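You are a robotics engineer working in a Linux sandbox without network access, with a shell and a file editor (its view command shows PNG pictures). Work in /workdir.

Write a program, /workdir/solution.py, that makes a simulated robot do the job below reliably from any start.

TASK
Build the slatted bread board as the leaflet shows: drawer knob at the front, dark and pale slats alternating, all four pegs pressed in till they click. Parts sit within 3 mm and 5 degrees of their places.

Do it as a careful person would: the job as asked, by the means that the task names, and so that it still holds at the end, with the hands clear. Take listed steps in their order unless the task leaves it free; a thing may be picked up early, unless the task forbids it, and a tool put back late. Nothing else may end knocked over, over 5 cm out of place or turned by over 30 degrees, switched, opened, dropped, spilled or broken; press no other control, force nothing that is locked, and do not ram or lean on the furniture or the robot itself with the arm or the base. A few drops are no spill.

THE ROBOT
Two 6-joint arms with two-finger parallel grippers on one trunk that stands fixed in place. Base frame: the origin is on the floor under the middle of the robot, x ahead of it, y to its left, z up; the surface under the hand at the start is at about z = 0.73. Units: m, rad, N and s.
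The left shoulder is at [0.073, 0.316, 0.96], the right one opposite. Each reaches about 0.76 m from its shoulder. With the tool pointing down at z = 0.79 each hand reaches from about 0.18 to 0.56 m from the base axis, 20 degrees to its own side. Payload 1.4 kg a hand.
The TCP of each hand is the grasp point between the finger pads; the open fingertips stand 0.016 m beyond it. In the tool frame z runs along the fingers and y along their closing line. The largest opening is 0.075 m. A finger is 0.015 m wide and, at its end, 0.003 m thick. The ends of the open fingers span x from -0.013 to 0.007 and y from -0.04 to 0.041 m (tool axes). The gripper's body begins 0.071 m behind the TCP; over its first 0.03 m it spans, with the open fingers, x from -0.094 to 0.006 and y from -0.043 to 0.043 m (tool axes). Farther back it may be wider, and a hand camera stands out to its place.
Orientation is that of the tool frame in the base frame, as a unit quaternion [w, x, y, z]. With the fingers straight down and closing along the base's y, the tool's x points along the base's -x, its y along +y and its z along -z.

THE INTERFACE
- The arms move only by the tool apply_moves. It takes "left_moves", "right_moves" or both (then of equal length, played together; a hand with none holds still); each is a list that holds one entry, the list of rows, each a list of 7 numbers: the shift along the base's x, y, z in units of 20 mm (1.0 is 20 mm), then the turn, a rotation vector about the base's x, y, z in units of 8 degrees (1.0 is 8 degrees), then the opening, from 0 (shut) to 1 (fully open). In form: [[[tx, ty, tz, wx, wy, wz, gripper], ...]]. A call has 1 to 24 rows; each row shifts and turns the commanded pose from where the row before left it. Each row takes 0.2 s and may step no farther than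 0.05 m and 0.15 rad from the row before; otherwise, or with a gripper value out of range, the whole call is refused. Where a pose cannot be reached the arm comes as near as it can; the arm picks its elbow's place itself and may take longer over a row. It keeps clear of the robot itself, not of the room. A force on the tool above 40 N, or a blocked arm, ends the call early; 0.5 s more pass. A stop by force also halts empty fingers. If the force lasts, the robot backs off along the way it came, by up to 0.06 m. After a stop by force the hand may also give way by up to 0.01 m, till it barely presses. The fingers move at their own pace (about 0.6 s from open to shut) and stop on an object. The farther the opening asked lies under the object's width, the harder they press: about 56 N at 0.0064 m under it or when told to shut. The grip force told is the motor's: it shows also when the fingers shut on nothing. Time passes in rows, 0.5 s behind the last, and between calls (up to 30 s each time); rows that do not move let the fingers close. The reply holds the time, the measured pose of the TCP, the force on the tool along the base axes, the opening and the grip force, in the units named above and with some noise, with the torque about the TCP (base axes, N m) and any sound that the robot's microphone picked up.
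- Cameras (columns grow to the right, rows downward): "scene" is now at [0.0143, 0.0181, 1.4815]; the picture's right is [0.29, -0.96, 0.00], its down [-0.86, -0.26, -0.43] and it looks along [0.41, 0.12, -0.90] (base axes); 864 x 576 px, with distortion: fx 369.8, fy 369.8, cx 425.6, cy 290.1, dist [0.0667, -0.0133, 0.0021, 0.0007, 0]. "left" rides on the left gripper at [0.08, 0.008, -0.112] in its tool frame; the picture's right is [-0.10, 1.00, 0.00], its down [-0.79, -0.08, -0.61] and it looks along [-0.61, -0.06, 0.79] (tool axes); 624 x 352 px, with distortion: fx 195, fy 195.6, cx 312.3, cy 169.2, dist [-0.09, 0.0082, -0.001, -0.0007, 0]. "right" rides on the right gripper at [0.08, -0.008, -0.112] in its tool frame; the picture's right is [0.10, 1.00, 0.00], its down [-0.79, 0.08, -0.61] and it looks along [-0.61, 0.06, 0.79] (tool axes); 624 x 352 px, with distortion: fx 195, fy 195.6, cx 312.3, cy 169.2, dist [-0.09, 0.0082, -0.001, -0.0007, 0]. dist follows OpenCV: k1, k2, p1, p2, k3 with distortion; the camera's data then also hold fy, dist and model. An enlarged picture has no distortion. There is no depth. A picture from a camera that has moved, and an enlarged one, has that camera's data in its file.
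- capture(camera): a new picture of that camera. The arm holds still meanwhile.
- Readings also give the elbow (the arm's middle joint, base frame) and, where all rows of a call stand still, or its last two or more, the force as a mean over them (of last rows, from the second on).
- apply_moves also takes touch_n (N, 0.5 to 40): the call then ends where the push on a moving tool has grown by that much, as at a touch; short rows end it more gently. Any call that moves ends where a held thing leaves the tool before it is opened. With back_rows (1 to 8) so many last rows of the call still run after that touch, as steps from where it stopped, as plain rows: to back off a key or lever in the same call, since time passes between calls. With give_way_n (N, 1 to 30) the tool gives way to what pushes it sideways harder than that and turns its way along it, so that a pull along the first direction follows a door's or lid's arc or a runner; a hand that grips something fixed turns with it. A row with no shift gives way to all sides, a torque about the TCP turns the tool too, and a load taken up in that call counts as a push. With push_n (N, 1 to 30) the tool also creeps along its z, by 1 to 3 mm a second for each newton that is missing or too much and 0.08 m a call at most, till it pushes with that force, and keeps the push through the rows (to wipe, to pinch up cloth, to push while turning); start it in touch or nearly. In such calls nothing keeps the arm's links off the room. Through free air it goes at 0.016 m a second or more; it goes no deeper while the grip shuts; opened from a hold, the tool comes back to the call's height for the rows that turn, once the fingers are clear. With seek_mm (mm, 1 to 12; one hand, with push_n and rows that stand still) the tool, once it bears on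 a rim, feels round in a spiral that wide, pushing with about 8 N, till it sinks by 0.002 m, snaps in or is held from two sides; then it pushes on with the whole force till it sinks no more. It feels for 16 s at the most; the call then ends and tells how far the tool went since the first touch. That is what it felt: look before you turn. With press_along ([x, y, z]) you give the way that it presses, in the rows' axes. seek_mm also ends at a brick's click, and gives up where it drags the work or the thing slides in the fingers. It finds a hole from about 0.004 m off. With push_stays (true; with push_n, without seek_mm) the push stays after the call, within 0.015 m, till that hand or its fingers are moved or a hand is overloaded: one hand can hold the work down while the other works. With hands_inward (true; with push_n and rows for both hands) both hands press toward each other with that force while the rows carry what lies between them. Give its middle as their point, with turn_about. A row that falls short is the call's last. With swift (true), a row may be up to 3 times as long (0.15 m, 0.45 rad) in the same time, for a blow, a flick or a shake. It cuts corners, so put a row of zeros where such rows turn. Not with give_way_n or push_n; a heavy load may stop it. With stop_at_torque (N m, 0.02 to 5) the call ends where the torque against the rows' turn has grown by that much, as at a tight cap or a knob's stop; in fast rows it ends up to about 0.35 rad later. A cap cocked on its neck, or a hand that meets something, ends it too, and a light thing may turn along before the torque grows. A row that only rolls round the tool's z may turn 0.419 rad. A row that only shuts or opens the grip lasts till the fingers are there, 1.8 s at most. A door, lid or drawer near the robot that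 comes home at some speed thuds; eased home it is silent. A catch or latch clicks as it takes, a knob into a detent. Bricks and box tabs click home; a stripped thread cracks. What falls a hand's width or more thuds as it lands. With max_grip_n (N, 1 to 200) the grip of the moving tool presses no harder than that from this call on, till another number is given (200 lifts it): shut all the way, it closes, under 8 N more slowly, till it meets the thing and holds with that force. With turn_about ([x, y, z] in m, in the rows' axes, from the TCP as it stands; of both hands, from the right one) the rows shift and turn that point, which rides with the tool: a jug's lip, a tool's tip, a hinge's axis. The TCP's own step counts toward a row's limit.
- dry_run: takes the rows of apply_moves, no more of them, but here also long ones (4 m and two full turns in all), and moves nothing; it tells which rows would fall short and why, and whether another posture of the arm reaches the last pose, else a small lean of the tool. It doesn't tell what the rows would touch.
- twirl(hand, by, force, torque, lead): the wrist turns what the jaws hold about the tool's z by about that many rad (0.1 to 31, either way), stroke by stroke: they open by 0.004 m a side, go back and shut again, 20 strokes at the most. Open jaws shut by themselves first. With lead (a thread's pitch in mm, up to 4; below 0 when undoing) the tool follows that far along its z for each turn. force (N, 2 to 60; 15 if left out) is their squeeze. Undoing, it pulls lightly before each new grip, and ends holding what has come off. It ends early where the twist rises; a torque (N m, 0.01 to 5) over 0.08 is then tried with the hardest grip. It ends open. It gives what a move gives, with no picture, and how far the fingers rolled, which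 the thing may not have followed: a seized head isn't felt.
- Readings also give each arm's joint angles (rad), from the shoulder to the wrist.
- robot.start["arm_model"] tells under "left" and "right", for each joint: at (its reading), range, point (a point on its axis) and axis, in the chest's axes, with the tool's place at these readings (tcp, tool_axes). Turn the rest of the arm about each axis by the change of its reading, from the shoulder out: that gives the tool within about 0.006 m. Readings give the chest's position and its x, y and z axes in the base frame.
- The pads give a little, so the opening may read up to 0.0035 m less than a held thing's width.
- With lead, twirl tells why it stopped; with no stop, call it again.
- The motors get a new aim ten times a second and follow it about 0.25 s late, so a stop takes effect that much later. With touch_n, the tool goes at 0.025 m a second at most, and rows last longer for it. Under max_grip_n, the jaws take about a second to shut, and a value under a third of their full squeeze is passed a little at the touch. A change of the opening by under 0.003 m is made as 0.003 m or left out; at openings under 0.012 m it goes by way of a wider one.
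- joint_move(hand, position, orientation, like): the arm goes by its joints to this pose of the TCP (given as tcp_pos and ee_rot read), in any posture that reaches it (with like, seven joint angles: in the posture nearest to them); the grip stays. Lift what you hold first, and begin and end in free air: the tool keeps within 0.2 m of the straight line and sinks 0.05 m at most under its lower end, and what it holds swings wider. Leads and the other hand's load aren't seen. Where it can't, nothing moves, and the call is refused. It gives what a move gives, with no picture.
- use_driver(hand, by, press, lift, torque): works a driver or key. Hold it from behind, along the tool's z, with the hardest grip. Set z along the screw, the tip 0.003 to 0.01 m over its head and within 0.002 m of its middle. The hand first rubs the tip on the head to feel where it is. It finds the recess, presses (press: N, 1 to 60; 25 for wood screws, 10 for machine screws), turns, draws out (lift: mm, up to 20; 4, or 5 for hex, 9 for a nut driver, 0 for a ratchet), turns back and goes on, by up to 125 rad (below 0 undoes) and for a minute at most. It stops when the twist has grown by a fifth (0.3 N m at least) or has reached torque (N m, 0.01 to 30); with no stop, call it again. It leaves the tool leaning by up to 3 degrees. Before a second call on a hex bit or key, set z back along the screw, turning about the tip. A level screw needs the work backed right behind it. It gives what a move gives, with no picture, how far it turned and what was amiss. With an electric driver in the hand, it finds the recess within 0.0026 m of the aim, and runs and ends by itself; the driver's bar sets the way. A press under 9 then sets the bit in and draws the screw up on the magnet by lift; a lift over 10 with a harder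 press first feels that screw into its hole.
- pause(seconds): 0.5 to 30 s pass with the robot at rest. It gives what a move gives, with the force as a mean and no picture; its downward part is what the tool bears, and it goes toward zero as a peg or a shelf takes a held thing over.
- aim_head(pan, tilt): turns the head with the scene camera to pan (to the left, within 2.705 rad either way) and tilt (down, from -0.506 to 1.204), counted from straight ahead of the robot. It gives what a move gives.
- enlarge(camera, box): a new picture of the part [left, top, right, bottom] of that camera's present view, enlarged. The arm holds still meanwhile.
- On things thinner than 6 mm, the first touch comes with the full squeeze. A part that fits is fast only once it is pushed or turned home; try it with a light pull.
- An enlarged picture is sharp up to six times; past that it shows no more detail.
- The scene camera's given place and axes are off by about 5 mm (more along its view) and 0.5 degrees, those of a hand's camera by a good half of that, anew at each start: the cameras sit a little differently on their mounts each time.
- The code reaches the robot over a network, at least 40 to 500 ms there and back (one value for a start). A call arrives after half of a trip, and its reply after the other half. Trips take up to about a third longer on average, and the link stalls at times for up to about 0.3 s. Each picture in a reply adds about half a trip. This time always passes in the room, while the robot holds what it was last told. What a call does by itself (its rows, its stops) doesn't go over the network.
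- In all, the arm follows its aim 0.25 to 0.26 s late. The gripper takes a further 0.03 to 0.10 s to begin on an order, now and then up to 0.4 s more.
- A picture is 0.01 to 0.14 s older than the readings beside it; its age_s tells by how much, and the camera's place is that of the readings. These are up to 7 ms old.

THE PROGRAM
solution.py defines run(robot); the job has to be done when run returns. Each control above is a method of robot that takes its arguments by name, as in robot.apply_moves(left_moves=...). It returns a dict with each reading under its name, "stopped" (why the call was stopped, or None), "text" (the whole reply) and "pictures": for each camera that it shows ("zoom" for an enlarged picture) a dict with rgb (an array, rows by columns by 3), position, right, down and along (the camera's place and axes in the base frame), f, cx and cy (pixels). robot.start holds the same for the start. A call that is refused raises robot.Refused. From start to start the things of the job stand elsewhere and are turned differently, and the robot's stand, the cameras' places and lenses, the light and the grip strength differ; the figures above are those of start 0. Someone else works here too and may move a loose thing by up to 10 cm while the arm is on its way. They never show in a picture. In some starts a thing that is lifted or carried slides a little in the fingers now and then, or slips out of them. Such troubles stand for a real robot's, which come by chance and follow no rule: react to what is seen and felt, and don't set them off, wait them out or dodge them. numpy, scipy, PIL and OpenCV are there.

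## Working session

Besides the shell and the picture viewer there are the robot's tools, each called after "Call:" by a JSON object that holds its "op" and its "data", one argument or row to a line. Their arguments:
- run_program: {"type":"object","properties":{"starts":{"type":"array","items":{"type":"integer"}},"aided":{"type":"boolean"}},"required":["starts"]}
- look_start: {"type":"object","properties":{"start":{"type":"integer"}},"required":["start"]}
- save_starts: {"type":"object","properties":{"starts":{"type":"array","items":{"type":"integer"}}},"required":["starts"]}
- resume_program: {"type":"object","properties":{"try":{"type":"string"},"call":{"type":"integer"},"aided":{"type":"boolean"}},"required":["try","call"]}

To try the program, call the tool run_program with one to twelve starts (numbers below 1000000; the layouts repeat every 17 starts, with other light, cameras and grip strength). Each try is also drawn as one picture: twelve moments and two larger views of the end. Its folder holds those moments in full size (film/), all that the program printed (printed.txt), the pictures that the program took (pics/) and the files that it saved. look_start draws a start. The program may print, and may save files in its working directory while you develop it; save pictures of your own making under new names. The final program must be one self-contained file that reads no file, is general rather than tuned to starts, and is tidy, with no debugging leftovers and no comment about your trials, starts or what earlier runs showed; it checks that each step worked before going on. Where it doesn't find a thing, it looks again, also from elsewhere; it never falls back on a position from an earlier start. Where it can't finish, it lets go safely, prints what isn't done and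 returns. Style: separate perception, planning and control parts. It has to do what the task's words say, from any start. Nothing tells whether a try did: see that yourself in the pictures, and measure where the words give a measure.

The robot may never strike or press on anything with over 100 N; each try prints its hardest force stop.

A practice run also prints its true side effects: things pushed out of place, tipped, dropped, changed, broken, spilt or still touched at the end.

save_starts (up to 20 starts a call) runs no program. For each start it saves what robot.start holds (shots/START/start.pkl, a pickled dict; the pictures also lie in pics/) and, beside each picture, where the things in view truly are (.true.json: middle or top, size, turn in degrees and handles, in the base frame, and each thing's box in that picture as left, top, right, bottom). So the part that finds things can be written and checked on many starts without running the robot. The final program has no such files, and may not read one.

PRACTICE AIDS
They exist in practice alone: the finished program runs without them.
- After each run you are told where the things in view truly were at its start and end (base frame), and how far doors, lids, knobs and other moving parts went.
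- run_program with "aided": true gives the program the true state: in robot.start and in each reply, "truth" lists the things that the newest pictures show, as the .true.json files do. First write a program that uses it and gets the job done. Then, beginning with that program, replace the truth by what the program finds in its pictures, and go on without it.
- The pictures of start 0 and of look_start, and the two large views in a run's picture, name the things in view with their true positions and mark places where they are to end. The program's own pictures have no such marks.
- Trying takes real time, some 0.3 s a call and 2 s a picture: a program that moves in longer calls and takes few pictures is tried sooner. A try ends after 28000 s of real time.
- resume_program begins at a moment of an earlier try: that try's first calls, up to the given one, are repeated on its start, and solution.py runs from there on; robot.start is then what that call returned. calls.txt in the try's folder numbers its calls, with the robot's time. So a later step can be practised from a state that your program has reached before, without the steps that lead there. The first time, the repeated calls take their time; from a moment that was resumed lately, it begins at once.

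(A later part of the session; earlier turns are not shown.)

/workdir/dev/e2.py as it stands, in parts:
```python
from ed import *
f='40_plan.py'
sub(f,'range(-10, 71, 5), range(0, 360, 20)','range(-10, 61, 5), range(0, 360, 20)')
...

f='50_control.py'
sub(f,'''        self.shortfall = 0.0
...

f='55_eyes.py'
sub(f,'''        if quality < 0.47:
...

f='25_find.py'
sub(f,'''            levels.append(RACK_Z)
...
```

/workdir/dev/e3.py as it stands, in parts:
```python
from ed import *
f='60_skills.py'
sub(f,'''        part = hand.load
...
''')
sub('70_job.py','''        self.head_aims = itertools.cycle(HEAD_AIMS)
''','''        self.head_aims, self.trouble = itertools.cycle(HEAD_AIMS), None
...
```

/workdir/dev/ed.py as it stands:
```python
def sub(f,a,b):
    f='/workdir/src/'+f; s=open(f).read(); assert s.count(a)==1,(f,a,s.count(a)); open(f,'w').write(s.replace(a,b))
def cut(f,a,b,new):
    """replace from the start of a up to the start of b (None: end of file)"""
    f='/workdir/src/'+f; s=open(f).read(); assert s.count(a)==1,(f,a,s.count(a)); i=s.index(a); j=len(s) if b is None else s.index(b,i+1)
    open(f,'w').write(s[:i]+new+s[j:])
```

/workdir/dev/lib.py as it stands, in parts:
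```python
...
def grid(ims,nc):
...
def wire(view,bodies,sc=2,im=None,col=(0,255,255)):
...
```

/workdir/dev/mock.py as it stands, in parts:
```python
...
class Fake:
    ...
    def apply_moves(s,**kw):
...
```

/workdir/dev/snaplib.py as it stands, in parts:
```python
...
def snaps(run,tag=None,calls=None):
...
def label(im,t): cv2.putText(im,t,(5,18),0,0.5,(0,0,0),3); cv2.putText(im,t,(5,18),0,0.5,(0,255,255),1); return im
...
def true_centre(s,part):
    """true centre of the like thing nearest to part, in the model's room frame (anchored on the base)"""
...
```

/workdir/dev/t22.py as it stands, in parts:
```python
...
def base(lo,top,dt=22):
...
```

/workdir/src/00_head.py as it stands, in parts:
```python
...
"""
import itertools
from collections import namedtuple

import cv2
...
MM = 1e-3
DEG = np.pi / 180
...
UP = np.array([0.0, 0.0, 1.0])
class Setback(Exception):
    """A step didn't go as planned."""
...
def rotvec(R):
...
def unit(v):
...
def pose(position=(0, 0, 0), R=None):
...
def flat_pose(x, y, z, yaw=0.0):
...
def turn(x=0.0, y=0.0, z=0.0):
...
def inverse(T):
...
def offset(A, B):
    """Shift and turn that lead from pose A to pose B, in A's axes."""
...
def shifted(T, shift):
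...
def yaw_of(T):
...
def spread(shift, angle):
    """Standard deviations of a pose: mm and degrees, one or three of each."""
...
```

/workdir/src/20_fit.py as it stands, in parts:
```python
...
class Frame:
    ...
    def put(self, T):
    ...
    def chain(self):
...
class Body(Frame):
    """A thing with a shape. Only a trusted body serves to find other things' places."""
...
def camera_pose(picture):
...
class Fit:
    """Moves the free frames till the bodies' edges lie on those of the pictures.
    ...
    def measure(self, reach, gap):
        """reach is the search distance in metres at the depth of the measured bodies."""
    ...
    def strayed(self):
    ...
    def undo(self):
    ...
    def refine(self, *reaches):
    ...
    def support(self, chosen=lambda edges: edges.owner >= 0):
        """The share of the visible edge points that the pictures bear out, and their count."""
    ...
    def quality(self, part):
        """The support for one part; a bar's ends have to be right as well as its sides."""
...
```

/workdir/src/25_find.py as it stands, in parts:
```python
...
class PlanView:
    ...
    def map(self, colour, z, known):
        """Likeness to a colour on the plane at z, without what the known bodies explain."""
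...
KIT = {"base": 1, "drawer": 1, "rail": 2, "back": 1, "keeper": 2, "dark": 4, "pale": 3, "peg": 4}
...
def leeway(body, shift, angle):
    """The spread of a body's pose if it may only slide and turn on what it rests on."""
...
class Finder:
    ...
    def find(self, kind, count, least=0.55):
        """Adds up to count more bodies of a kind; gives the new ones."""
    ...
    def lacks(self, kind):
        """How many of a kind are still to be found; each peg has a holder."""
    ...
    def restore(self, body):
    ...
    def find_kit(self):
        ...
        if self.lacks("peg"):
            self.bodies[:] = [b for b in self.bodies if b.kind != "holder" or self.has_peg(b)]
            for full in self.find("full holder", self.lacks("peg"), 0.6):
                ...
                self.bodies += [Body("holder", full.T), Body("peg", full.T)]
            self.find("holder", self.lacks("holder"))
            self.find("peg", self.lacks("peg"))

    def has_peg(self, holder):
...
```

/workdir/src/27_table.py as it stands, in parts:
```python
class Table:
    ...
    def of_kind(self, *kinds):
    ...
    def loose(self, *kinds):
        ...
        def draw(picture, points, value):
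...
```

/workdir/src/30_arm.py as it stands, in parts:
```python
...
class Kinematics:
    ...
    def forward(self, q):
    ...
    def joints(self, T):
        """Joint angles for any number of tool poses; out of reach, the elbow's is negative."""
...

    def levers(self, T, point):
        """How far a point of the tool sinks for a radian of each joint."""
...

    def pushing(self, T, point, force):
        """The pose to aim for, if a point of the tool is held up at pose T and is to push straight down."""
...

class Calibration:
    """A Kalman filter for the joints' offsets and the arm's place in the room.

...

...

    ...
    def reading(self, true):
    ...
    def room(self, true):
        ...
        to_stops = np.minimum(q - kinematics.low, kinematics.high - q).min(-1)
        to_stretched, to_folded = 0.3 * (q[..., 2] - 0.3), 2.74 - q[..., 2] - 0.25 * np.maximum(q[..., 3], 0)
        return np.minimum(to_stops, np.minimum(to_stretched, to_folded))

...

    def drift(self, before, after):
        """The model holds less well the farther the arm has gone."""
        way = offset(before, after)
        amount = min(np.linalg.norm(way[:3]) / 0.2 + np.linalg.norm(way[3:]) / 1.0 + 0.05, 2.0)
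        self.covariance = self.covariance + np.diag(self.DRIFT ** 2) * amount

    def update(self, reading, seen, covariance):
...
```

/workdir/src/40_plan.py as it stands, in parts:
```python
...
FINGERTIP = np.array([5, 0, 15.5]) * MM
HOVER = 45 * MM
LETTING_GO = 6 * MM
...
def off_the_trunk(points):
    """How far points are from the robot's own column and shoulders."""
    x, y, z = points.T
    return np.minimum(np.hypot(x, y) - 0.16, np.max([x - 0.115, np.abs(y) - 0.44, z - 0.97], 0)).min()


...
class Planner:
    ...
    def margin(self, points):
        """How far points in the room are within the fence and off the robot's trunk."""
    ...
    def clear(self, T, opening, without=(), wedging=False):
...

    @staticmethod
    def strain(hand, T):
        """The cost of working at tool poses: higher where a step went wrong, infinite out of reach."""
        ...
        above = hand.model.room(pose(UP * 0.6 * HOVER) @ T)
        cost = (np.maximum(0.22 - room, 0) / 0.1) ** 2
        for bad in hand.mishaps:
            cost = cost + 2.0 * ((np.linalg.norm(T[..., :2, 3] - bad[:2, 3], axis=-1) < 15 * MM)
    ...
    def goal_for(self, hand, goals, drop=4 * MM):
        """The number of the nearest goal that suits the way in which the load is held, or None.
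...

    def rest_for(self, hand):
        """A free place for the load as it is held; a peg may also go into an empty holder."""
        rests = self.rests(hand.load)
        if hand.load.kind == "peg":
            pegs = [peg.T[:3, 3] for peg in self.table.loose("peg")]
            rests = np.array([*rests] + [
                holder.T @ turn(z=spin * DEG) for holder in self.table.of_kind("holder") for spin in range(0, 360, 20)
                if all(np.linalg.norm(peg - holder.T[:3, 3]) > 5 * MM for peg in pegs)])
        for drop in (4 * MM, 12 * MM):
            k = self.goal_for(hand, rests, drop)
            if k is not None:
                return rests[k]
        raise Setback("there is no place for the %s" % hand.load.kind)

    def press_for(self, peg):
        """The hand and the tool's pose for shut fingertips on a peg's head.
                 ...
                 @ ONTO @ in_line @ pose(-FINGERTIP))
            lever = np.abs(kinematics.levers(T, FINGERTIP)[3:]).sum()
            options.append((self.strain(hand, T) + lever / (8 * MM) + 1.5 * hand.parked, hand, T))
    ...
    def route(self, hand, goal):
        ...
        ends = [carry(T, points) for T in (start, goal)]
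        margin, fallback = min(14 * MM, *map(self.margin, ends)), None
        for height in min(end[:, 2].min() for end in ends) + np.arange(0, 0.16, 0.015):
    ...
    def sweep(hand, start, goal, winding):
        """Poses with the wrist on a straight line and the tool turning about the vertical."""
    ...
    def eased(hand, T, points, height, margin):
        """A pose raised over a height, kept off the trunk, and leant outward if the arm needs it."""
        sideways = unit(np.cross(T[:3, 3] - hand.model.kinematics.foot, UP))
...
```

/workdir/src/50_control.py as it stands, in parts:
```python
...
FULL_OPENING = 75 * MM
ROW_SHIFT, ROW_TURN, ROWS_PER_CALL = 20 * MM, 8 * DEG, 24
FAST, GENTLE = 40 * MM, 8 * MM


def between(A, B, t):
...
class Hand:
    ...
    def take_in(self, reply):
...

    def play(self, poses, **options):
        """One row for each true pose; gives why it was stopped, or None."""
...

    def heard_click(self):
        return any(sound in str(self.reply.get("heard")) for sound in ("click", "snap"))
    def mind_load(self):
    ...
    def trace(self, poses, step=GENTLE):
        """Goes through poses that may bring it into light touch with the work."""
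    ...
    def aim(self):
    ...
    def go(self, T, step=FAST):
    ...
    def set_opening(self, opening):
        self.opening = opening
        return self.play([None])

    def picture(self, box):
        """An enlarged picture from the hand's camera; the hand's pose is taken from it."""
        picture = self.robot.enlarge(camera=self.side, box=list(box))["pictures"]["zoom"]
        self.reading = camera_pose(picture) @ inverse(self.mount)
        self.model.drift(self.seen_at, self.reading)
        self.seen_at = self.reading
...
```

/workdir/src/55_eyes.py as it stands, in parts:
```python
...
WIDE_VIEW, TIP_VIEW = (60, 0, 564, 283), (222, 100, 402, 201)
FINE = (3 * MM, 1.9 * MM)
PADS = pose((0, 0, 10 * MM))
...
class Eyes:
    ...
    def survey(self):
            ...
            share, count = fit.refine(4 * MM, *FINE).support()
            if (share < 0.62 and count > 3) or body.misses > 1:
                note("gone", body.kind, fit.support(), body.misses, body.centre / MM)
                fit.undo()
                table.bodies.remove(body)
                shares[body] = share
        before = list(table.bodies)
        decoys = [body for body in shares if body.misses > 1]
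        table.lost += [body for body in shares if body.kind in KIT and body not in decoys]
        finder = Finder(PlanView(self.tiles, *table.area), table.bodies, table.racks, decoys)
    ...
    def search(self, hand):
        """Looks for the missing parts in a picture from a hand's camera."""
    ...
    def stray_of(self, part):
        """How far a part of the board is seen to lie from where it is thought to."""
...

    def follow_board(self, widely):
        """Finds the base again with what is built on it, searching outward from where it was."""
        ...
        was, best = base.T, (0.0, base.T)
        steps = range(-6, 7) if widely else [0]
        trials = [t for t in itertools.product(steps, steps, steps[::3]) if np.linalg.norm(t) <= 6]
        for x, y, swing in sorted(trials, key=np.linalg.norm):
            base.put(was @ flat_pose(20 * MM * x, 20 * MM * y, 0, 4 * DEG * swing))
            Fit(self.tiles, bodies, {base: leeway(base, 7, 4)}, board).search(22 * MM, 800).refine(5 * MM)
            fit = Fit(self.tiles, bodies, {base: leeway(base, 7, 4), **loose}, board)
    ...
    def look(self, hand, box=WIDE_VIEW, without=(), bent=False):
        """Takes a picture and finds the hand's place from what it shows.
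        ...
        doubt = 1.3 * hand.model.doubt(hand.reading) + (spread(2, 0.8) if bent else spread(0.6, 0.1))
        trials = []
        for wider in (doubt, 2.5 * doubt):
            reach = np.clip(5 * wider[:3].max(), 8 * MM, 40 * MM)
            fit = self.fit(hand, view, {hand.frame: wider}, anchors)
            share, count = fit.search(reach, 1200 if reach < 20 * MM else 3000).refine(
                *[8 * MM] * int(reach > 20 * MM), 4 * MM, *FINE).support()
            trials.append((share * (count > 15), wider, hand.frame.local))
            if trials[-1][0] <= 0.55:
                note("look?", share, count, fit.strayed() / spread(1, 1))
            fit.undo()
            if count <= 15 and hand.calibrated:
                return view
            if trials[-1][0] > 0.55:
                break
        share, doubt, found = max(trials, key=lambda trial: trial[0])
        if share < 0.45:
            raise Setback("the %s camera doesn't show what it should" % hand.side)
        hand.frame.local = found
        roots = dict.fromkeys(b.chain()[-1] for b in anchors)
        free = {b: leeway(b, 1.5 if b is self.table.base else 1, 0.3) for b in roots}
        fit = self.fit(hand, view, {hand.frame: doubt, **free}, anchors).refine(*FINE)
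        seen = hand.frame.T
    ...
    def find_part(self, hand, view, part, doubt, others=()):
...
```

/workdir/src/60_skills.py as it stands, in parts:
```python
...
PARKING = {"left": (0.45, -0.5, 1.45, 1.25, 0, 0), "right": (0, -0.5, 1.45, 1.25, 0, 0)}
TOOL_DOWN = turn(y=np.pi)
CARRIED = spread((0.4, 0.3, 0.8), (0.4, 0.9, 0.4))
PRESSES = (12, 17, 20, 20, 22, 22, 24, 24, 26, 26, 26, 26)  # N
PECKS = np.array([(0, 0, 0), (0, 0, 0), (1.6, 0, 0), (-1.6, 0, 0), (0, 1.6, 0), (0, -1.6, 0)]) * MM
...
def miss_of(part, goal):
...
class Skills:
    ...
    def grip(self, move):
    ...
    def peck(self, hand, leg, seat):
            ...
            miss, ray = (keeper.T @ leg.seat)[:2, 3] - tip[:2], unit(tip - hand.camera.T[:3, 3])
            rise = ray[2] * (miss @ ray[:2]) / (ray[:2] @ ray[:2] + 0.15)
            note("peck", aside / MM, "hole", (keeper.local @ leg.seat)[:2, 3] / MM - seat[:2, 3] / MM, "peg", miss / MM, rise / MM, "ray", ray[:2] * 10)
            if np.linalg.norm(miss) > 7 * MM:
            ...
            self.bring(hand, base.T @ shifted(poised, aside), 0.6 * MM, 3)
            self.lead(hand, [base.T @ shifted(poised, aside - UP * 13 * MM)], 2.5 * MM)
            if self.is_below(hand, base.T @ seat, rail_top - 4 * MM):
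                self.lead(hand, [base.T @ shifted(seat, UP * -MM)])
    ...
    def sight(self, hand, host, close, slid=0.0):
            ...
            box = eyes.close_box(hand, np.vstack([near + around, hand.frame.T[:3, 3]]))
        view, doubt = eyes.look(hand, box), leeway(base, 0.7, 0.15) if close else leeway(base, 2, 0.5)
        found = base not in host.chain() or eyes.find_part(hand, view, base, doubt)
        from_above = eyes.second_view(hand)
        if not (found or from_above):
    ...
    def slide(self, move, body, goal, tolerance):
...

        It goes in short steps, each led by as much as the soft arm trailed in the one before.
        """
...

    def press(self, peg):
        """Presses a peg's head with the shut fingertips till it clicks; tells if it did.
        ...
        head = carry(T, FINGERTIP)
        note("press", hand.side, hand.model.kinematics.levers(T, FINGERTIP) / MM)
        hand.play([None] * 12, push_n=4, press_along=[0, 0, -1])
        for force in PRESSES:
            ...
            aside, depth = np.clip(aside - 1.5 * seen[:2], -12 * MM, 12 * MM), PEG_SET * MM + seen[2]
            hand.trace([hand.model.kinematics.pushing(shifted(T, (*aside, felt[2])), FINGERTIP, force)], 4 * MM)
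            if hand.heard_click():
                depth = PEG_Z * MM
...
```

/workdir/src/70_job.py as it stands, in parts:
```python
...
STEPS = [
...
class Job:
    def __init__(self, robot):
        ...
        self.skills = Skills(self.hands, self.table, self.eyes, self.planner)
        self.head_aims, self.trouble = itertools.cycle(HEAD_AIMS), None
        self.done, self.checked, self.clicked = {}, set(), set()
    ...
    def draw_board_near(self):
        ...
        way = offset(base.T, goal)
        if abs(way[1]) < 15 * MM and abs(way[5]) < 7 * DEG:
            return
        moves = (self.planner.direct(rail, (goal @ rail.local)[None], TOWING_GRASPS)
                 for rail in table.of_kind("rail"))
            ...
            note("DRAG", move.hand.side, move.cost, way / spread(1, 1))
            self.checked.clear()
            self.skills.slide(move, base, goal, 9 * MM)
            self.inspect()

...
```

```bash
cd /workdir/dev; cat > _e.py <<'E'
from ed import *
sub('00_head.py','import itertools\n','import itertools\nimport re\n')
cut('30_arm.py','    def levers(self','class Calibration','''    def jacobian(self, T, point):
        """How a point of the tool shifts and the tool turns, in the room's axes, for a radian of each joint."""
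        q = self.joints(T)
        here, moved = self.forward(q), [self.forward(q + 1e-3 * e) for e in np.eye(6)]
        return np.array([np.r_[carry(M, point) - carry(here, point), rotvec(M @ inverse(here))]
                         for M in moved]).T / 1e-3

    def wrench(self, T, aim, point):
        """The force and torque at a point of the tool, if it is held back at pose T on its way to an aim."""
        return np.linalg.solve(self.jacobian(T, point).T, self.STIFFNESS * (self.joints(aim) - self.joints(T)))

    def aim_for(self, T, wrench, point):
        """The aim with which the tool, held back at pose T, exerts a force and torque at a point of it."""
        q = self.joints(T)
        give = wrench @ self.jacobian(T, point) / self.STIFFNESS
        return self.forward(q + give) @ inverse(self.forward(q)) @ T


''')
sub('30_arm.py','0.3 * (q[..., 2] - 0.3)','0.3 * (q[..., 2] - 0.42)')
sub('30_arm.py','''    def drift(self, before, after):
        """The model holds less well the farther the arm has gone."""
        way = offset(before, after)
        amount = min(np.linalg.norm(way[:3]) / 0.2 + np.linalg.norm(way[3:]) / 1.0 + 0.05, 2.0)
        self.covariance = self.covariance + np.diag(self.DRIFT ** 2) * amount
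''','''    def loosen(self, amount):
        self.covariance = self.covariance + np.diag(self.DRIFT ** 2) * amount

    def drift(self, before, after):
        """The model holds less well the farther the arm has gone."""
        way = offset(before, after)
        self.loosen(min(np.linalg.norm(way[:3]) / 0.2 + np.linalg.norm(way[3:]) / 1.0 + 0.05, 2.0))
''')

# ---- planner
sub('40_plan.py','np.hypot(x, y) - 0.16, np.max([x - 0.115,','np.hypot(x, y) - 0.17, np.max([x - 0.135,')
sub('40_plan.py','''cost = (np.maximum(0.22 - room, 0) / 0.1) ** 2
''','''cost = (np.maximum(0.22 - room, 0) / 0.1) ** 2 + (np.maximum(0.11 - room, 0) / 0.035) ** 2
''')
sub('40_plan.py','np.abs(kinematics.levers(T, FINGERTIP)[3:]).sum()','np.abs(kinematics.jacobian(T, FINGERTIP)[2, 3:]).sum()')
cut('40_plan.py','    def rest_for(self','    def press_for','''    def rest_for(self, hand):
        """A free place for the load as it is held; a peg that can't be laid down goes into an empty holder."""
        choices = [self.rests(hand.load)]
        if hand.load.kind == "peg":
            pegs = [peg.T[:3, 3] for peg in self.table.loose("peg")]
            empty = [holder for holder in self.table.of_kind("holder")
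                     if all(np.linalg.norm(peg - holder.T[:3, 3]) > 5 * MM for peg in pegs)]
            choices.append(np.array([holder.T @ turn(z=spin * DEG) for holder in empty for spin in range(0, 360, 20)]))
        for drop, rests in itertools.product((4 * MM, 12 * MM), filter(len, choices)):
            k = self.goal_for(hand, rests, drop)
            if k is not None:
                return rests[k]
        raise Setback("there is no place for the %s" % hand.load.kind)

''')
cut('40_plan.py','        margin, fallback = min(14','    @staticmethod\n    def sweep','''        margin, options = min(14 * MM, *map(self.margin, ends)), []
        least_room = min(0.01, *hand.model.room(np.array([start, goal])) - 0.005)
        for height in min(end[:, 2].min() for end in ends) + np.arange(0, 0.16, 0.015):
            for winding in sorted(swing + np.array([0, 2, -2]) * np.pi, key=abs)[:2]:
                across = [self.eased(hand, T, points, height, margin)
                          for T in self.sweep(hand, start, goal, winding)]
                room = hand.model.room(np.array(across)).min() - least_room
                if room < -0.04:
                    continue
                gap = min(min(self.gap(passing, 14 * MM, [hand.load]), self.margin(passing) - margin + 3 * MM)
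                          for passing in (carry(T, points) for T in across))
                legs = [[start, across[0]], across, [across[-1], goal]]
                if gap > 0 and room > 0:
                    return legs
                if gap > -10 * MM:
                    options.append((min(gap, 0) + 0.25 * min(room, 0), legs))
        if not options:
            raise Setback("no clear way for the %s hand" % hand.side)
        return max(options, key=lambda option: option[0])[1]

''')
cut('40_plan.py','''        """A pose raised over a height, kept off''',None,'''        """A pose raised over a height and kept off the trunk; a folded arm is let out, another leant outward."""
        kinematics, options = hand.model.kinematics, []
        outward = unit((T[:3, 3] - kinematics.foot) * (1, 1, 0))
        folded = kinematics.joints(T)[2] > 2.2
        for step in range(16):
            eased = (shifted(T, outward * step * 4 * MM) if folded else
                     pose(T[:3, 3], turn(*np.cross(outward, UP) * step * 2 * DEG) @ T))
            eased[2, 3] += max(height - carry(eased, points)[:, 2].min(), 0)
            eased[0, 3] += 1.2 * max(margin - off_the_trunk(carry(eased, points)), 0)
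            options.append((hand.model.room(eased), eased))
            if options[-1][0] > 0.04:
                break
        return max(options, key=lambda option: option[0])[1]


''')

# ---- hand
cut('50_control.py','    def play(self','    def heard_click','''    def in_steps(self, targets):
        """Commands for successive rows that lead through some targets, none too long for a row or a joint."""
        steps = []
        for A, B in zip([self.command] + targets, targets):
            shift, twist = np.linalg.norm(offset(A, B).reshape(2, 3), axis=1)
            bend = np.ptp(self.model.kinematics.joints(np.array([A, B]))[:, 2])
            count = int(max(shift / 0.049, twist / 0.148, bend / 0.2)) + 1
            steps += [between(A, B, (k + 1) / count) for k in range(count)]
        return steps

    def row(self, A, B):
        shift, twist = B[:3, 3] - A[:3, 3], rotvec(B @ inverse(A))
        return [float(x) for x in (*shift / ROW_SHIFT, *twist / ROW_TURN, self.opening / FULL_OPENING)]

    def play(self, poses, **options):
        """Rows through true poses; gives why they were stopped, or None. It goes on after a near miss."""
        steps = self.in_steps([self.model.reading(T) for T in poses])
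        self.parked = False
        while steps:
            batch, steps = steps[:ROWS_PER_CALL], steps[ROWS_PER_CALL:]
            rows = [self.row(A, B) for A, B in zip([self.command] + batch, batch)]
            self.take_in(self.robot.apply_moves(**{self.side + "_moves": [rows]}, **options))
            stopped, fell_short = self.reply["stopped"], "out of reach" in self.reply["text"]
            self.command = self.reading if stopped or fell_short or "push_n" in options else batch[-1]
            self.mind_load()
            if stopped:
                return stopped
            if fell_short:
                miss = SHORTFALL.search(self.reply["text"])
                if not miss or float(miss["shift"]) > 15 * MM or float(miss["turn"]) > 6 * DEG:
                    return "a pose was out of reach"
                steps = self.in_steps(batch[int(miss["row"]):] + steps)
        return None

''')
sub('50_control.py','''FAST, GENTLE = 40 * MM, 8 * MM
''','''FAST, GENTLE = 40 * MM, 8 * MM
SHORTFALL = re.compile(r"row (?P<row>\\d+): .*?short by (?P<shift>[\\d.]+) m and (?P<turn>[\\d.]+) rad")
''')
sub('50_control.py','return self.play([None])','return self.play([self.aim])')
cut('50_control.py','''        """An enlarged picture from the hand's camera; the''','        self.model.drift','''        """An enlarged picture from the hand's camera, once it is at rest; the hand's pose is taken from it."""
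        for _ in range(4):
            picture = self.robot.enlarge(camera=self.side, box=list(box))["pictures"]["zoom"]
            before, self.reading = self.reading, camera_pose(picture) @ inverse(self.mount)
            shift, twist = np.linalg.norm(offset(before, self.reading).reshape(2, 3), axis=1)
            if shift < 2.3 * MM and twist < 0.4 * DEG:
                break
''')
sub('60_skills.py','hand.play([None] * 12, push_n','hand.play([hand.aim] * 12, push_n')
sub('60_skills.py','''        note("press", hand.side, hand.model.kinematics.levers(T, FINGERTIP) / MM)
''','''        note("press", hand.side, hand.model.kinematics.joints(T))
''')
sub('60_skills.py','''            hand.trace([hand.model.kinematics.pushing(shifted(T, (*aside, felt[2])), FINGERTIP, force)], 4 * MM)
''','''            touching = shifted(T, (*aside, felt[2]))
            hand.trace([hand.model.kinematics.aim_for(touching, force * DOWNWARD, FINGERTIP)], 4 * MM)
''')
sub('60_skills.py','TOOL_DOWN = turn(y=np.pi)\n','TOOL_DOWN = turn(y=np.pi)\nDOWNWARD = np.r_[-UP, 0, 0, 0]\n')
cut('60_skills.py','        It goes in short steps, each led','    def press(self','''        The soft arm is led by the pull that the step before took, but never leans on the body.
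        """
        hand, kinematics, pads = move.hand, move.hand.model.kinematics, PADS[:3, 3]
        self.grip(move)
        level, hold = body.T[2, 3], inverse(body.T) @ hand.frame.T
        gripped, way = carry(hold, pads) * (1, 1, 0), offset(body.T, goal)
        for _ in range(int(np.linalg.norm(way[:2]) / (12 * MM) + abs(way[5]) / (5 * DEG)) + 14):
            pull = kinematics.wrench(hand.frame.T, hand.aim, pads)
            note("slid", way / spread(1, 1), pull[:3], pull[3:] * 10, hand.reply[hand.side + "_wrist_force"])
            if np.linalg.norm(way[:2]) + 0.1 * abs(way[5]) < tolerance:
                break
            if np.abs(offset(hand.frame.T, hand.aim)[3:]).max() > 22 * DEG or np.linalg.norm(pull[:2]) > 25:
                raise Setback("the %s doesn't slide" % body.kind)
            pull[2] = -1.5
            share = 1 / max(np.linalg.norm(way[:2]) / (12 * MM) + abs(way[5]) / (5 * DEG), 1)
            hand.trace([kinematics.aim_for(between(body.T, goal, share) @ hold, pull, pads)], 6 * MM)
            x, y, _ = carry(hand.frame.T, pads)
            body.put(flat_pose(x, y, level, yaw_of(hand.frame.T @ inverse(hold))) @ pose(-gripped))
            way = offset(body.T, goal)
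        hand.trace([shifted(body.T @ hold, UP * -MM)])
        hand.set_opening(move.width + 2 * LETTING_GO)
        hand.go(shifted(hand.aim, UP * HOVER), 15 * MM)

''')

# ---- eyes
cut('55_eyes.py','        steps = range(-6, 7) if widely','        for x, y, swing in sorted','''        radius = 6 if widely else 1
        trials = [t for t in itertools.product(range(-6, 7), range(-6, 7), range(-6, 7, 3))
                  if np.linalg.norm(t) <= radius]
''')
sub('55_eyes.py','board).search(22 * MM, 800)','board).search(22 * MM, 1500)')
cut('55_eyes.py','        trials = []\n        for wider in','        hand.frame.local = found','''        trials = []
        for widening in (1, 2.5, 6):
            wider = np.minimum(widening * doubt, np.maximum(2.5 * doubt, spread(8, 2)))
            reach = np.clip(5 * wider[:3].max(), 8 * MM, 40 * MM)
            fit = self.fit(hand, view, {hand.frame: wider}, anchors)
            share, count = fit.search(reach, 1200 if reach < 20 * MM else 3000).refine(
                *[8 * MM] * int(reach > 20 * MM), 4 * MM, *FINE).support()
            merit = share * (count > 15) - 0.1 * (widening > 1 and hand.calibrated)
            trials.append((merit, wider, hand.frame.local))
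            if merit <= 0.55:
                note("look?", share, count, fit.strayed() / spread(1, 1))
            fit.undo()
            if count <= 15 and hand.calibrated and widening == 1:
                return view
            if merit > 0.55:
                break
        merit, doubt, found = max(trials, key=lambda trial: trial[0])
        if merit < 0.45:
            hand.model.loosen(4)
            raise Setback("the %s camera doesn't show what it should" % hand.side)
''')

# ---- holders
cut('25_find.py','''            self.bodies[:] = [b for b in self.bodies if b.kind != "holder" or''','            self.find("holder", self.lacks','''            empty = [b for b in self.bodies if b.kind == "holder" and not self.has_peg(b)]
            self.bodies[:] = [b for b in self.bodies if b not in empty]
            for full in self.find("full holder", self.lacks("peg"), 0.6):
                self.bodies.remove(full)
                self.bodies += [Body("holder", full.T), Body("peg", full.T)]
            for holder in empty:
                if self.lacks("holder"):
                    self.restore(holder)
''')
sub('55_eyes.py','''            if (share < 0.62 and count > 3) or body.misses > 1:
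                note("gone", body.kind, fit.support(), body.misses, body.centre / MM)
                fit.undo()
                table.bodies.remove(body)
                shares[body] = share
''','''            if (share < 0.62 and count > 3) or body.misses > 1:
                note("gone", body.kind, fit.support(), body.misses, body.centre / MM)
                fit.undo()
                if body.kind != "holder":
                    table.bodies.remove(body)
                    shares[body] = share
''')
sub('55_eyes.py','table.lost += [body for body in shares if body.kind in KIT and body not in decoys]','table.lost += [body for body in shares if body not in decoys]')

# ---- job
sub('70_job.py','''        if abs(way[1]) < 15 * MM and abs(way[5]) < 7 * DEG:
            return
''','''        if abs(way[1]) < 15 * MM * (1 + self.tows) and abs(way[5]) < 7 * DEG * (1 + self.tows):
            return
''')
sub('70_job.py','''            self.checked.clear()
''','''            self.checked.clear()
            self.tows += 1
''')
sub('70_job.py','self.head_aims, self.trouble = itertools.cycle(HEAD_AIMS), None','self.head_aims, self.trouble, self.tows = itertools.cycle(HEAD_AIMS), None, 0')
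E
python _e.py; cat t16.py | head -30; cat t61.py; sed -n 1,60p ../src/10_shapes.py
```

```text
from lib import *
class R: pass
def load_map(run):
    L=pickle.load(open(f'/workdir/runs/{run}/log.pkl','rb')); r=R()
    if run.startswith('005'): r.start=L[0][1]; tiles=[x['pictures']['zoom'] for t,x in L if t=='tile']
    else: r.start=L[0]; tiles=[x['pictures']['zoom'] for n,k,x in L[1] if n=='enlarge' and k['camera']=='scene'][1:5]
    job=Job(r); tb=job.table
    cam,views,B,f=survey_tiles(tiles,False)
    tb.bodies=B; tb.base=tb.of_kind('base')[0]; tb.bound(); tb.add_racks()
    return job
def desc(m):
    G=m.grasp; return f'{m.hand.side} cost {m.cost:.1f} roll {m.roll} tilt {angle_between(-(m.part.T@G)[:3,2],UP)/DEG:.0f} pitch {angle_between(-G[:3,2],UP)/DEG:.0f}'
if __name__=='__main__':
  for s in sys.argv[1:]:
    job=load_map(s); P=job.planner; tb=job.table
    print(s,tb.base.centre,[round(b.T[2,2]) for b in tb.of_kind('peg')])
    for n,step in enumerate(STEPS):
        if n==1:
            mats=tb.of_kind('mat'); front=min(m.corners[:,0].min() for m in mats); mid=np.mean([m.T[:2,3] for m in mats],0)
            goal=flat_pose(max(0.39,front+0.085),mid[1],TABLE_Z,-np.pi/2)
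            tb.base.put(goal)
        for spot in step:
            if n<6:
                b=tb.loose(spot.kind)
                if b: b[0].parent=tb.base; b[0].local=spot.seats[0].copy()
                continue
            for _ in range(3):
                t=time.time(); goals=tb.base.T@spot.seats
                m=P.move_for(sorted(tb.loose(spot.kind),key=lambda b:b.centre[0]),goals)
                if m is None: print('  ',spot.name,'NONE'); break
from snaplib import *
ims=[]
for a in sys.argv[3:]:
    run,k,*tag=a.split(':'); s=next(snaps(run if '_' in run else sys.argv[1]+'_start'+run,tag[0] if tag else None,[int(k)]))
    hand=next(h for h in s.hands if s.view.frame is h.camera)
    ims.append(label(wire(s.view,s.table.bodies+hand.bodies,float(sys.argv[2])),a))
cv2.imwrite('../tmp/a.png',grid(ims,2))
# ---------------------------------------------------------------------------
# Shapes of the kit and of the gripper (mm; z up from the underside)
# ---------------------------------------------------------------------------

COLOURS = {
    "table": (185, 160, 115), "wood": (180, 122, 70), "mat": (108, 130, 158),
    "green": (66, 122, 85), "dark": (78, 52, 46), "pale": (218, 202, 165),
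    "red": (172, 42, 38), "hole": (45, 28, 18), "brass": (160, 120, 35),
    "robot": (48, 48, 52), "paper": (215, 213, 210),
}


class Shape:
    """A union of convex solids, with the lines and circles that outline it."""

    def __init__(self):
        self.solids, self.pieces, self.lines, self.rings, self.tubes = [], [], [], [], []
        self.corners, self.blocks = np.zeros((0, 3)), np.zeros((0, 2, 3))

    def hull(self, points, colour):
        points = np.array(points, float) * MM
        planes = np.unique(ConvexHull(points).equations.round(7), axis=0)
        self.solids.append((planes, np.array(COLOURS[colour], float),
                            points.min(0), points.max(0)))
        self.pieces.append(points)
        self.corners = np.vstack([self.corners, points])
        self.bounds = self.corners.min(0), self.corners.max(0)
        self.blocks = np.vstack([self.blocks, [[points.min(0), points.max(0)]]])
        return self

    def skin(self, step):
        """Points about step apart all over the surface."""
        points = []
        for piece in self.pieces:
            for a, b, c in piece[ConvexHull(piece).simplices]:
                n = int(np.linalg.norm([b - a, c - a, c - b], axis=1).max() / step * 1.5) + 1
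                i, j = np.nonzero(np.add.outer(np.arange(n + 1), np.arange(n + 1)) <= n)
                points.append(a + np.outer(i, b - a) / n + np.outer(j, c - a) / n)
        points = np.vstack(points)
        first = np.unique(np.rint(points / step), axis=0, return_index=True)[1]
        return np.vstack([points[first]] + [p for p in self.pieces if len(p) <= 8])

    def box(self, xs, ys, zs, colour, outline=True):
        corners = np.array(list(itertools.product(xs, ys, zs)), float)
        if outline:
            self.lines += [(a * MM, b * MM) for a, b in itertools.combinations(corners, 2)
                           if (a != b).sum() == 1]
        return self.hull(corners, colour)

    def rod(self, foot, top, radius, colour, bevel=0.0, outline=True):
        foot, top = np.array(foot, float), np.array(top, float)
        axis = unit(top - foot)
        across = aligning(UP, axis)[:, :2]
        angles = np.arange(16) * np.pi / 8
        circle = np.c_[np.cos(angles), np.sin(angles)] @ across.T * 1.01
        levels = [(foot, radius), (top - axis * bevel, radius), (top, radius - bevel)]
        if outline:
            self.rings += [(c * MM, across, r * MM) for c, r in levels[:2]]
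            self.tubes.append((foot * MM, (top - axis * bevel) * MM, radius * MM))
        return self.hull(np.vstack([c + circle * r for c, r in levels]), colour)
```

```bash
cd /workdir/dev; cat > _e.py <<'E'
from ed import *
sub('50_control.py','''        return [float(x) for x in (*shift / ROW_SHIFT, *twist / ROW_TURN, self.opening / FULL_OPENING)]''',
'''        return np.r_[shift / ROW_SHIFT, twist / ROW_TURN, self.opening / FULL_OPENING].round(5).tolist()''')
E
python _e.py; cat > t81.py <<'E'
from snaplib import *
for run in sys.argv[1:]:
    out=[]
    for s in snaps(run,'find_part'):
        hand,view,part,doubt=s.args[:4]
        if part.kind!='base' or doubt[0]>0.001: continue
        fit=Fit([view],s.table.bodies+hand.bodies,{part:doubt},[b for b in s.table.bodies if b is part or (b.trusted and part in b.chain())])
        q0=fit.refine(4*MM,*FINE).quality(part); a=fit.strayed()[:2]/MM; sd=np.sqrt(np.diag(fit.covariance))[:2]/MM; fit.undo()
        q1=fit.search(6*MM,800).refine(4*MM,*FINE).quality(part); b=fit.strayed()[:2]/MM
        if np.abs(a).max()>1.0 or (q1>q0+0.05 and np.abs(b-a).max()>0.5): print(run[9:],s.k,hand.load.kind,'local %.2f'%q0,a,sd,'search %.2f'%q1,b,fit.support()[1])
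        out.append(a)
    print(run,len(out),np.std(out,0))
E
for r in 37 43 35 50; do timeout 200 python t81.py 012_start$r; done
```

```text
37 171 drawer local 0.68 [-0.45 -1.01] [0.13 0.17] search 0.68 [-0.46 -1.  ] 218
37 550 peg local 0.79 [ 1.23 -0.09] [0.15 0.07] search 0.79 [ 1.23 -0.09] 705
012_start37 28 [0.44 0.34]
43 178 drawer local 0.81 [-0.43 -1.01] [0.14 0.17] search 0.81 [-0.43 -1.01] 171
43 221 drawer local 0.80 [1.28 0.03] [0.16 0.18] search 0.80 [1.28 0.03] 236
43 494 peg local 0.95 [ 3.07 -0.01] [0.22 0.06] search 0.95 [ 3.07 -0.01] 320
43 508 peg local 0.98 [3.07 0.17] [0.21 0.06] search 0.98 [3.07 0.17] 334
43 588 peg local 0.89 [1.09 0.21] [0.31 0.07] search 0.89 [1.1  0.21] 254
012_start43 29 [0.89 0.3 ]
35 211 drawer local 0.68 [1.46 0.35] [0.17 0.18] search 0.68 [1.45 0.35] 208
012_start35 31 [0.43 0.28]
50 140 drawer local 0.82 [1.4  0.31] [0.17 0.18] search 0.82 [1.4  0.32] 237
012_start50 28 [0.47 0.24]
```

```bash
cd /workdir/dev; cat > t82.py <<'E'
from snaplib import *
ims=[]
for run,k in (('012_start43',494),('012_start37',550)):
    s=[s for s in snaps(run,'find_part',[k])][0]
    hand,view,part,doubt=s.args[:4]
    fit=Fit([view],s.table.bodies+hand.bodies,{part:doubt},[b for b in s.table.bodies if b is part or (b.trusted and part in b.chain())])
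    fit.measure(1.9*MM,7); ims.append(label(wire(view,s.table.of_kind('keeper'),1,draw(fit,0,1)),'before'))
    fit.refine(4*MM,*FINE); ims.append(label(wire(view,s.table.of_kind('keeper'),1,draw(fit,0,1)),'after'))
cv2.imwrite('../tmp/a.png',grid(ims,2))
E
python t82.py; sed -n '/^48[0-9] /,/^497 /p' ../runs/012_start43/notes.txt | cut -c1-130 | tail -22
```

```text
597 809 aimed [ 0.3  0.3 -0.2]
598 813 felt [ 0.   0.4 15.3]
599 813 gate 14.20 [ 2.3  0.6 15.4]
603 817 second [   0.8 1539. ] [ 2.3 -0.4  0.1]
603 817 seen holder 0.93 0.93 [-0.2 -1.1  0.   0.   0.   0. ]
603 817 held 0.95 [27 36] [ 0.2 -0.2 -0.4  0.4  3.3 -0. ]
606 820 look? 0.38 290 [-0.1 -0.2 -0.8  0.   0.2 -0.1]
606 820 look? 0.43 290 [-0.5  0.5 -1.4  0.3  0.6  0.1]
606 820 SETBACK the left camera doesn't show what it should
611 824 second [   0.8 1490. ] [ 2.3 -0.4  0.1]
611 824 seen holder 0.82 0.82 [-0.  -0.2  0.   0.   0.   0. ]
611 824 held 0.56 [27 25] [ 0.2 -1.  -0.3 -1.   0.3  0.1]
611 824 slid? 0.59 [29 25] [ 0.7 -0.6 -1.  -1.6  0.5 -0.3]
613 827 look? 0.34 239 [ 0.6  1.  -2.2 -0.1  0.1 -0. ]
613 827 look? 0.44 244 [ 2.7  0.7 -8.8 -1.2  0.5 -0.4]
613 827 SETBACK the left camera doesn't show what it should
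618 831 second [   0.8 1503. ] [ 2.3 -0.4 -0. ]
618 831 seen holder 0.85 0.85 [0.1 0.6 0.  0.  0.  0. ]
618 831 held 0.51 [29 38] [-1.  -0.9  0.4 -0.5  1.3 -0. ]
618 831 slid? 0.50 [30 38] [-1.2 -0.7  0.9 -0.9  1.4 -1.1]
620 833 look? 0.40 218 [-0.4  0.2 -0.5  0.1 -0.2 -0.1]
620 833 look? 0.42 220 [-0.2  0.6 -0.3  0.3 -0.3 -0.1]
```

View /workdir/tmp/a.png

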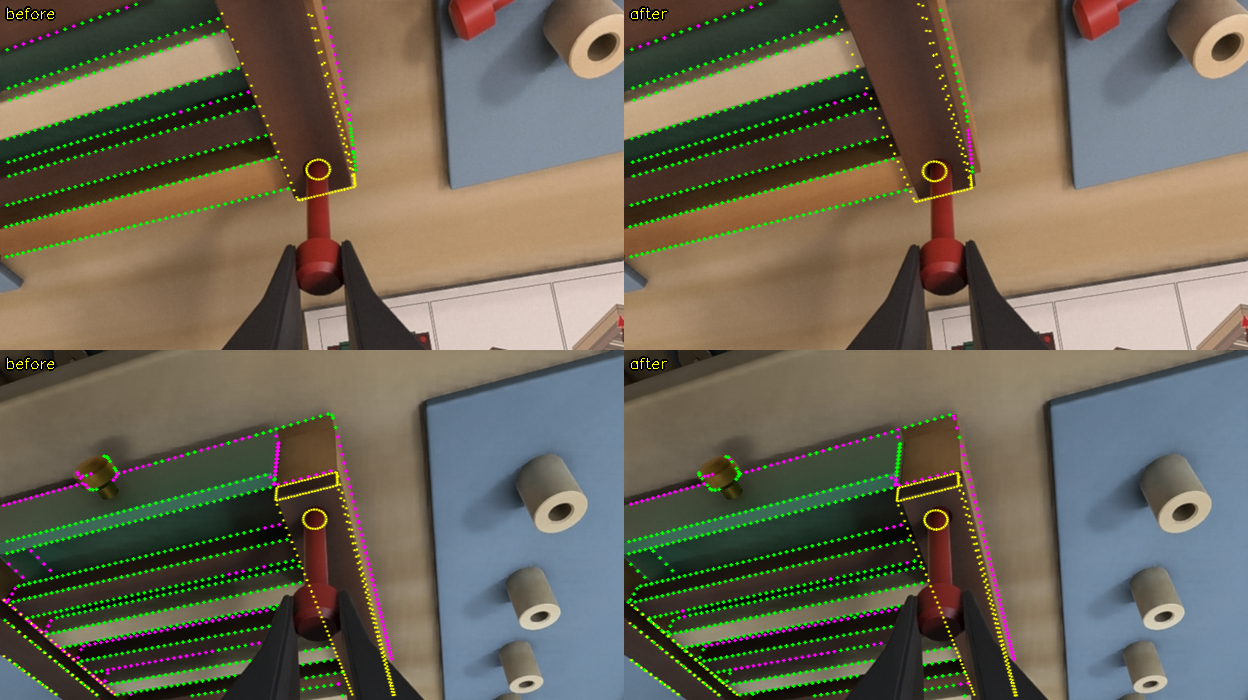

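```bash
cd /workdir/dev; cat > _e.py <<'E'
from ed import *
sub('60_skills.py','''        view, doubt = eyes.look(hand, box), leeway(base, 0.7, 0.15) if close else leeway(base, 2, 0.5)
        found = base not in host.chain() or eyes.find_part(hand, view, base, doubt)
''','''        view, found = eyes.look(hand, box), True
        if host is base or (base in host.chain() and not close):
            found = eyes.find_part(hand, view, base, leeway(base, 0.7, 0.15) if close else leeway(base, 2, 0.5))
''')
sub('55_eyes.py','''            hand.model.loosen(4)
''','''            if box is not WIDE_VIEW:
                return view
            hand.model.loosen(4)
''')
sub('60_skills.py','''            rise = ray[2] * (miss @ ray[:2]) / (ray[:2] @ ray[:2] + 0.15)
''','''            rise = np.clip(ray[2] * (miss @ ray[:2]) / (ray[:2] @ ray[:2] + 0.15), -2.5 * MM, 2.5 * MM)
''')
sub('60_skills.py','aside - UP * 13 * MM','aside - UP * 10.5 * MM')
sub('60_skills.py','rail_top - 4 * MM)','rail_top - 3 * MM)')
sub('55_eyes.py','''    def follow_board(self''','''    def support_for(self, part):
        """How well the pictures bear out that a part of the board lies just where it is thought to."""
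        fit = Fit(self.tiles, self.table.bodies, {part: leeway(part, 0.3, 0.1)}, [part])
        share = fit.refine(*FINE).support()[0]
        fit.undo()
        return share

    def follow_board(self''')
E
python _e.py; cat > t83.py <<'E'
from snaplib import *
spots={s.name:s for s in itertools.chain(*STEPS)}
class J: pass
for run in sys.argv[1:]:
    n=0
    for s in snaps(run,'follow_board'):
        todo=[(k,p) for k,p in s.done.items() if p.kind!='peg' and (k not in s.checked or p.kind in SLIDING)]
        if not todo or not s.eyes.follow_board(*s.args,**s.kw): continue
        j=J(); j.table=s.table
        for name,part in todo:
            share=s.eyes.stray_of(part); seat,miss=Job.nearest_seat(j,part,spots[name]); n+=1
            m=miss_of(part,s.table.base.T@seat)@s.table.base.T[:3,:3]/MM
            found,part.local=part.local,seat.copy(); tight=s.eyes.support_for(part)
            c,t=true_centre(s,part); e='?' if c is None else ((c-part.centre)@s.table.base.T[:3,:3]/MM).round(1),t and t['tilt']
            part.local=found
            if miss>{'keeper':3.3,'drawer':2}.get(part.kind,2.2)*MM or share<0.5: print(run[:3],run[9:],s.k,name,'%.2f %.2f'%(share,tight),m[:,:2].ravel().round(1),'true',*e)
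            if part.kind not in SLIDING: part.local=seat.copy()
E
(for r in 34 35 36 37 38 39; do timeout 250 python t83.py 012_start$r; done > ../tmp/a.txt 2>&1 &
for r in 41 43 44 45 47 50; do timeout 250 python t83.py 012_start$r; done > ../tmp/b.txt 2>&1; wait); cat ../tmp/a.txt ../tmp/b.txt | cut -c1-150 | head -50
```

```text
012 34 229 right rail 0.75 0.41 [-3.3 -0.2 -2.3 -0.2] true [ 0.  -0.6 -0. ] 0
012 34 229 left rail 0.81 0.56 [-1.9 -0.2 -3.8 -0.2] true [ 0.  -1.4 -0. ] 0
012 35 68 right rail 0.85 0.63 [-0.9  0.3 -2.3  0.3] true [-0.7  1.3 -0.1] 0
012 35 166 back rail 0.93 0.98 [ 2.7 -0.1  2.7 -0.4] true [ 0.5  0.  -0. ] 0
012 35 647 left keeper 0.92 0.87 [ 3.9 -0.7  0.6 -0.7] true [ 2.  -1.  -0.6] 0
012 35 660 left keeper 0.69 0.53 [ 3.5 -0.3  0.3 -0.4] true [ 2.  -0.2 -0.5] 0
012 35 678 left keeper 0.72 0.30 [ 4.4  0.2 -0.6  0.2] true [ 1.  -0.1 -0.5] 0
012 35 682 drawer 0.74 0.71 [ 2.   0.2  2.  -0. ] true [ 0.8 -0.   0. ] 0
012 35 709 left keeper 0.71 0.46 [ 3.8 -0.2 -0.3 -0.3] true [ 2.  -0.1 -0.4] 0
012 36 118 left rail 0.72 0.66 [-2.4 -0.1  0.5 -0.1] true [-0.  -0.  -0.1] 0
012 37 190 drawer 0.69 0.70 [-1.   2.2 -1.   1.5] true [-2.3  2.  -0.1] 0
012 38 155 drawer 0.86 0.80 [-1.1  2.1 -1.1  1.8] true [-2.   1.9 -0.2] 0
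012 38 246 drawer 0.81 0.78 [-0.4  1.5 -0.4  2.2] true [-1.   1.9 -0.3] 0
012 38 261 drawer 0.86 0.76 [-0.7  2.3 -0.7  2.2] true [-2.   1.9 -0.4] 0
012 38 353 dark slat 5 0.98 0.97 [ 3.6 -0.2  3.6 -0.4] true [-0.1 -0.9 -0.6] 0
012 38 467 drawer 0.75 0.66 [0.1 2.7 0.1 0.8] true [-1.   0.  -0.6] 0
012 38 488 drawer 0.81 0.29 [-0.9  3.  -0.9  1.5] true [-2.   2.  -0.7] 0
012 38 508 drawer 0.89 0.35 [-1.   3.4 -1.   2.2] true [-2.   2.  -0.7] 0
012 38 591 drawer 0.69 0.56 [-2.6  0.5 -2.6 -0.2] true [-2.   0.  -0.7] 0
012 38 613 drawer 0.67 0.54 [-2.4  1.5 -2.4  0.6] true [-2.   1.  -0.6] 0
012 38 617 right keeper 0.97 0.83 [-3.7  1.7 -3.4  1.7] true [-0.1  2.2 -1. ] 0
012 39 106 left rail 0.72 0.66 [-2.4 -0.   0.5 -0. ] true [-0.2  0.6 -0.1] 0
012 39 271 drawer 0.93 0.75 [-1.1  1.9 -1.1  2.3] true [-2.1  2.  -0.1] 0
012 43 552 left keeper 0.33 0.12 [ 2.5 -3.6  1.6 -3.6] true [-26.1  29.8  -4.7] 17
012 43 560 left keeper 0.35 0.12 [ 2.4 -3.6  1.6 -3.6] true [-26.   29.8  -4.7] 17
012 44 101 left rail 0.66 0.63 [-2.6 -0.1  0.4 -0.1] true [-0.   0.2 -0.1] 0
012 44 158 back rail 0.73 0.34 [-0.8  0.4 -1.   8.7] true [-0.5  1.1  4.7] 3
012 44 292 drawer 0.88 0.83 [0.3 1.5 0.3 2.1] true [ 0.7  1.9 -0.2] 0
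012 44 305 drawer 0.76 0.73 [0.7 1.5 0.7 2.1] true [ 0.7  1.9 -0.2] 0
012 45 115 right rail 0.69 0.68 [-0.2 -0.1  2.9 -0.1] true [ 0.  -0.3 -0.1] 0
012 47 193 drawer 0.97 0.95 [-1.3  2.  -1.3  1.8] true [-1.5  2.  -0.1] 0
012 47 214 drawer 0.96 0.94 [-1.4  2.  -1.4  1.7] true [-2.7  1.1 -0.1] 0
012 47 327 drawer 0.96 0.92 [-0.6  2.  -0.6  2.5] true [-1.6  1.  -0.1] 0
012 47 342 drawer 0.95 0.75 [-0.5  2.  -0.5  2.6] true [-1.5  2.  -0.1] 0
012 47 361 drawer 0.96 0.93 [-0.5  2.1 -0.5  1.9] true [-1.5  2.  -0.1] 0
012 47 379 drawer 0.98 0.79 [-0.5  2.4 -0.5  2.5] true [-1.5  2.1 -0.1] 0
012 50 700 right keeper 0.41 0.51 [1.1 0.5 0.4 0.5] true [ 0.1  1.4 -0.8] 0
```

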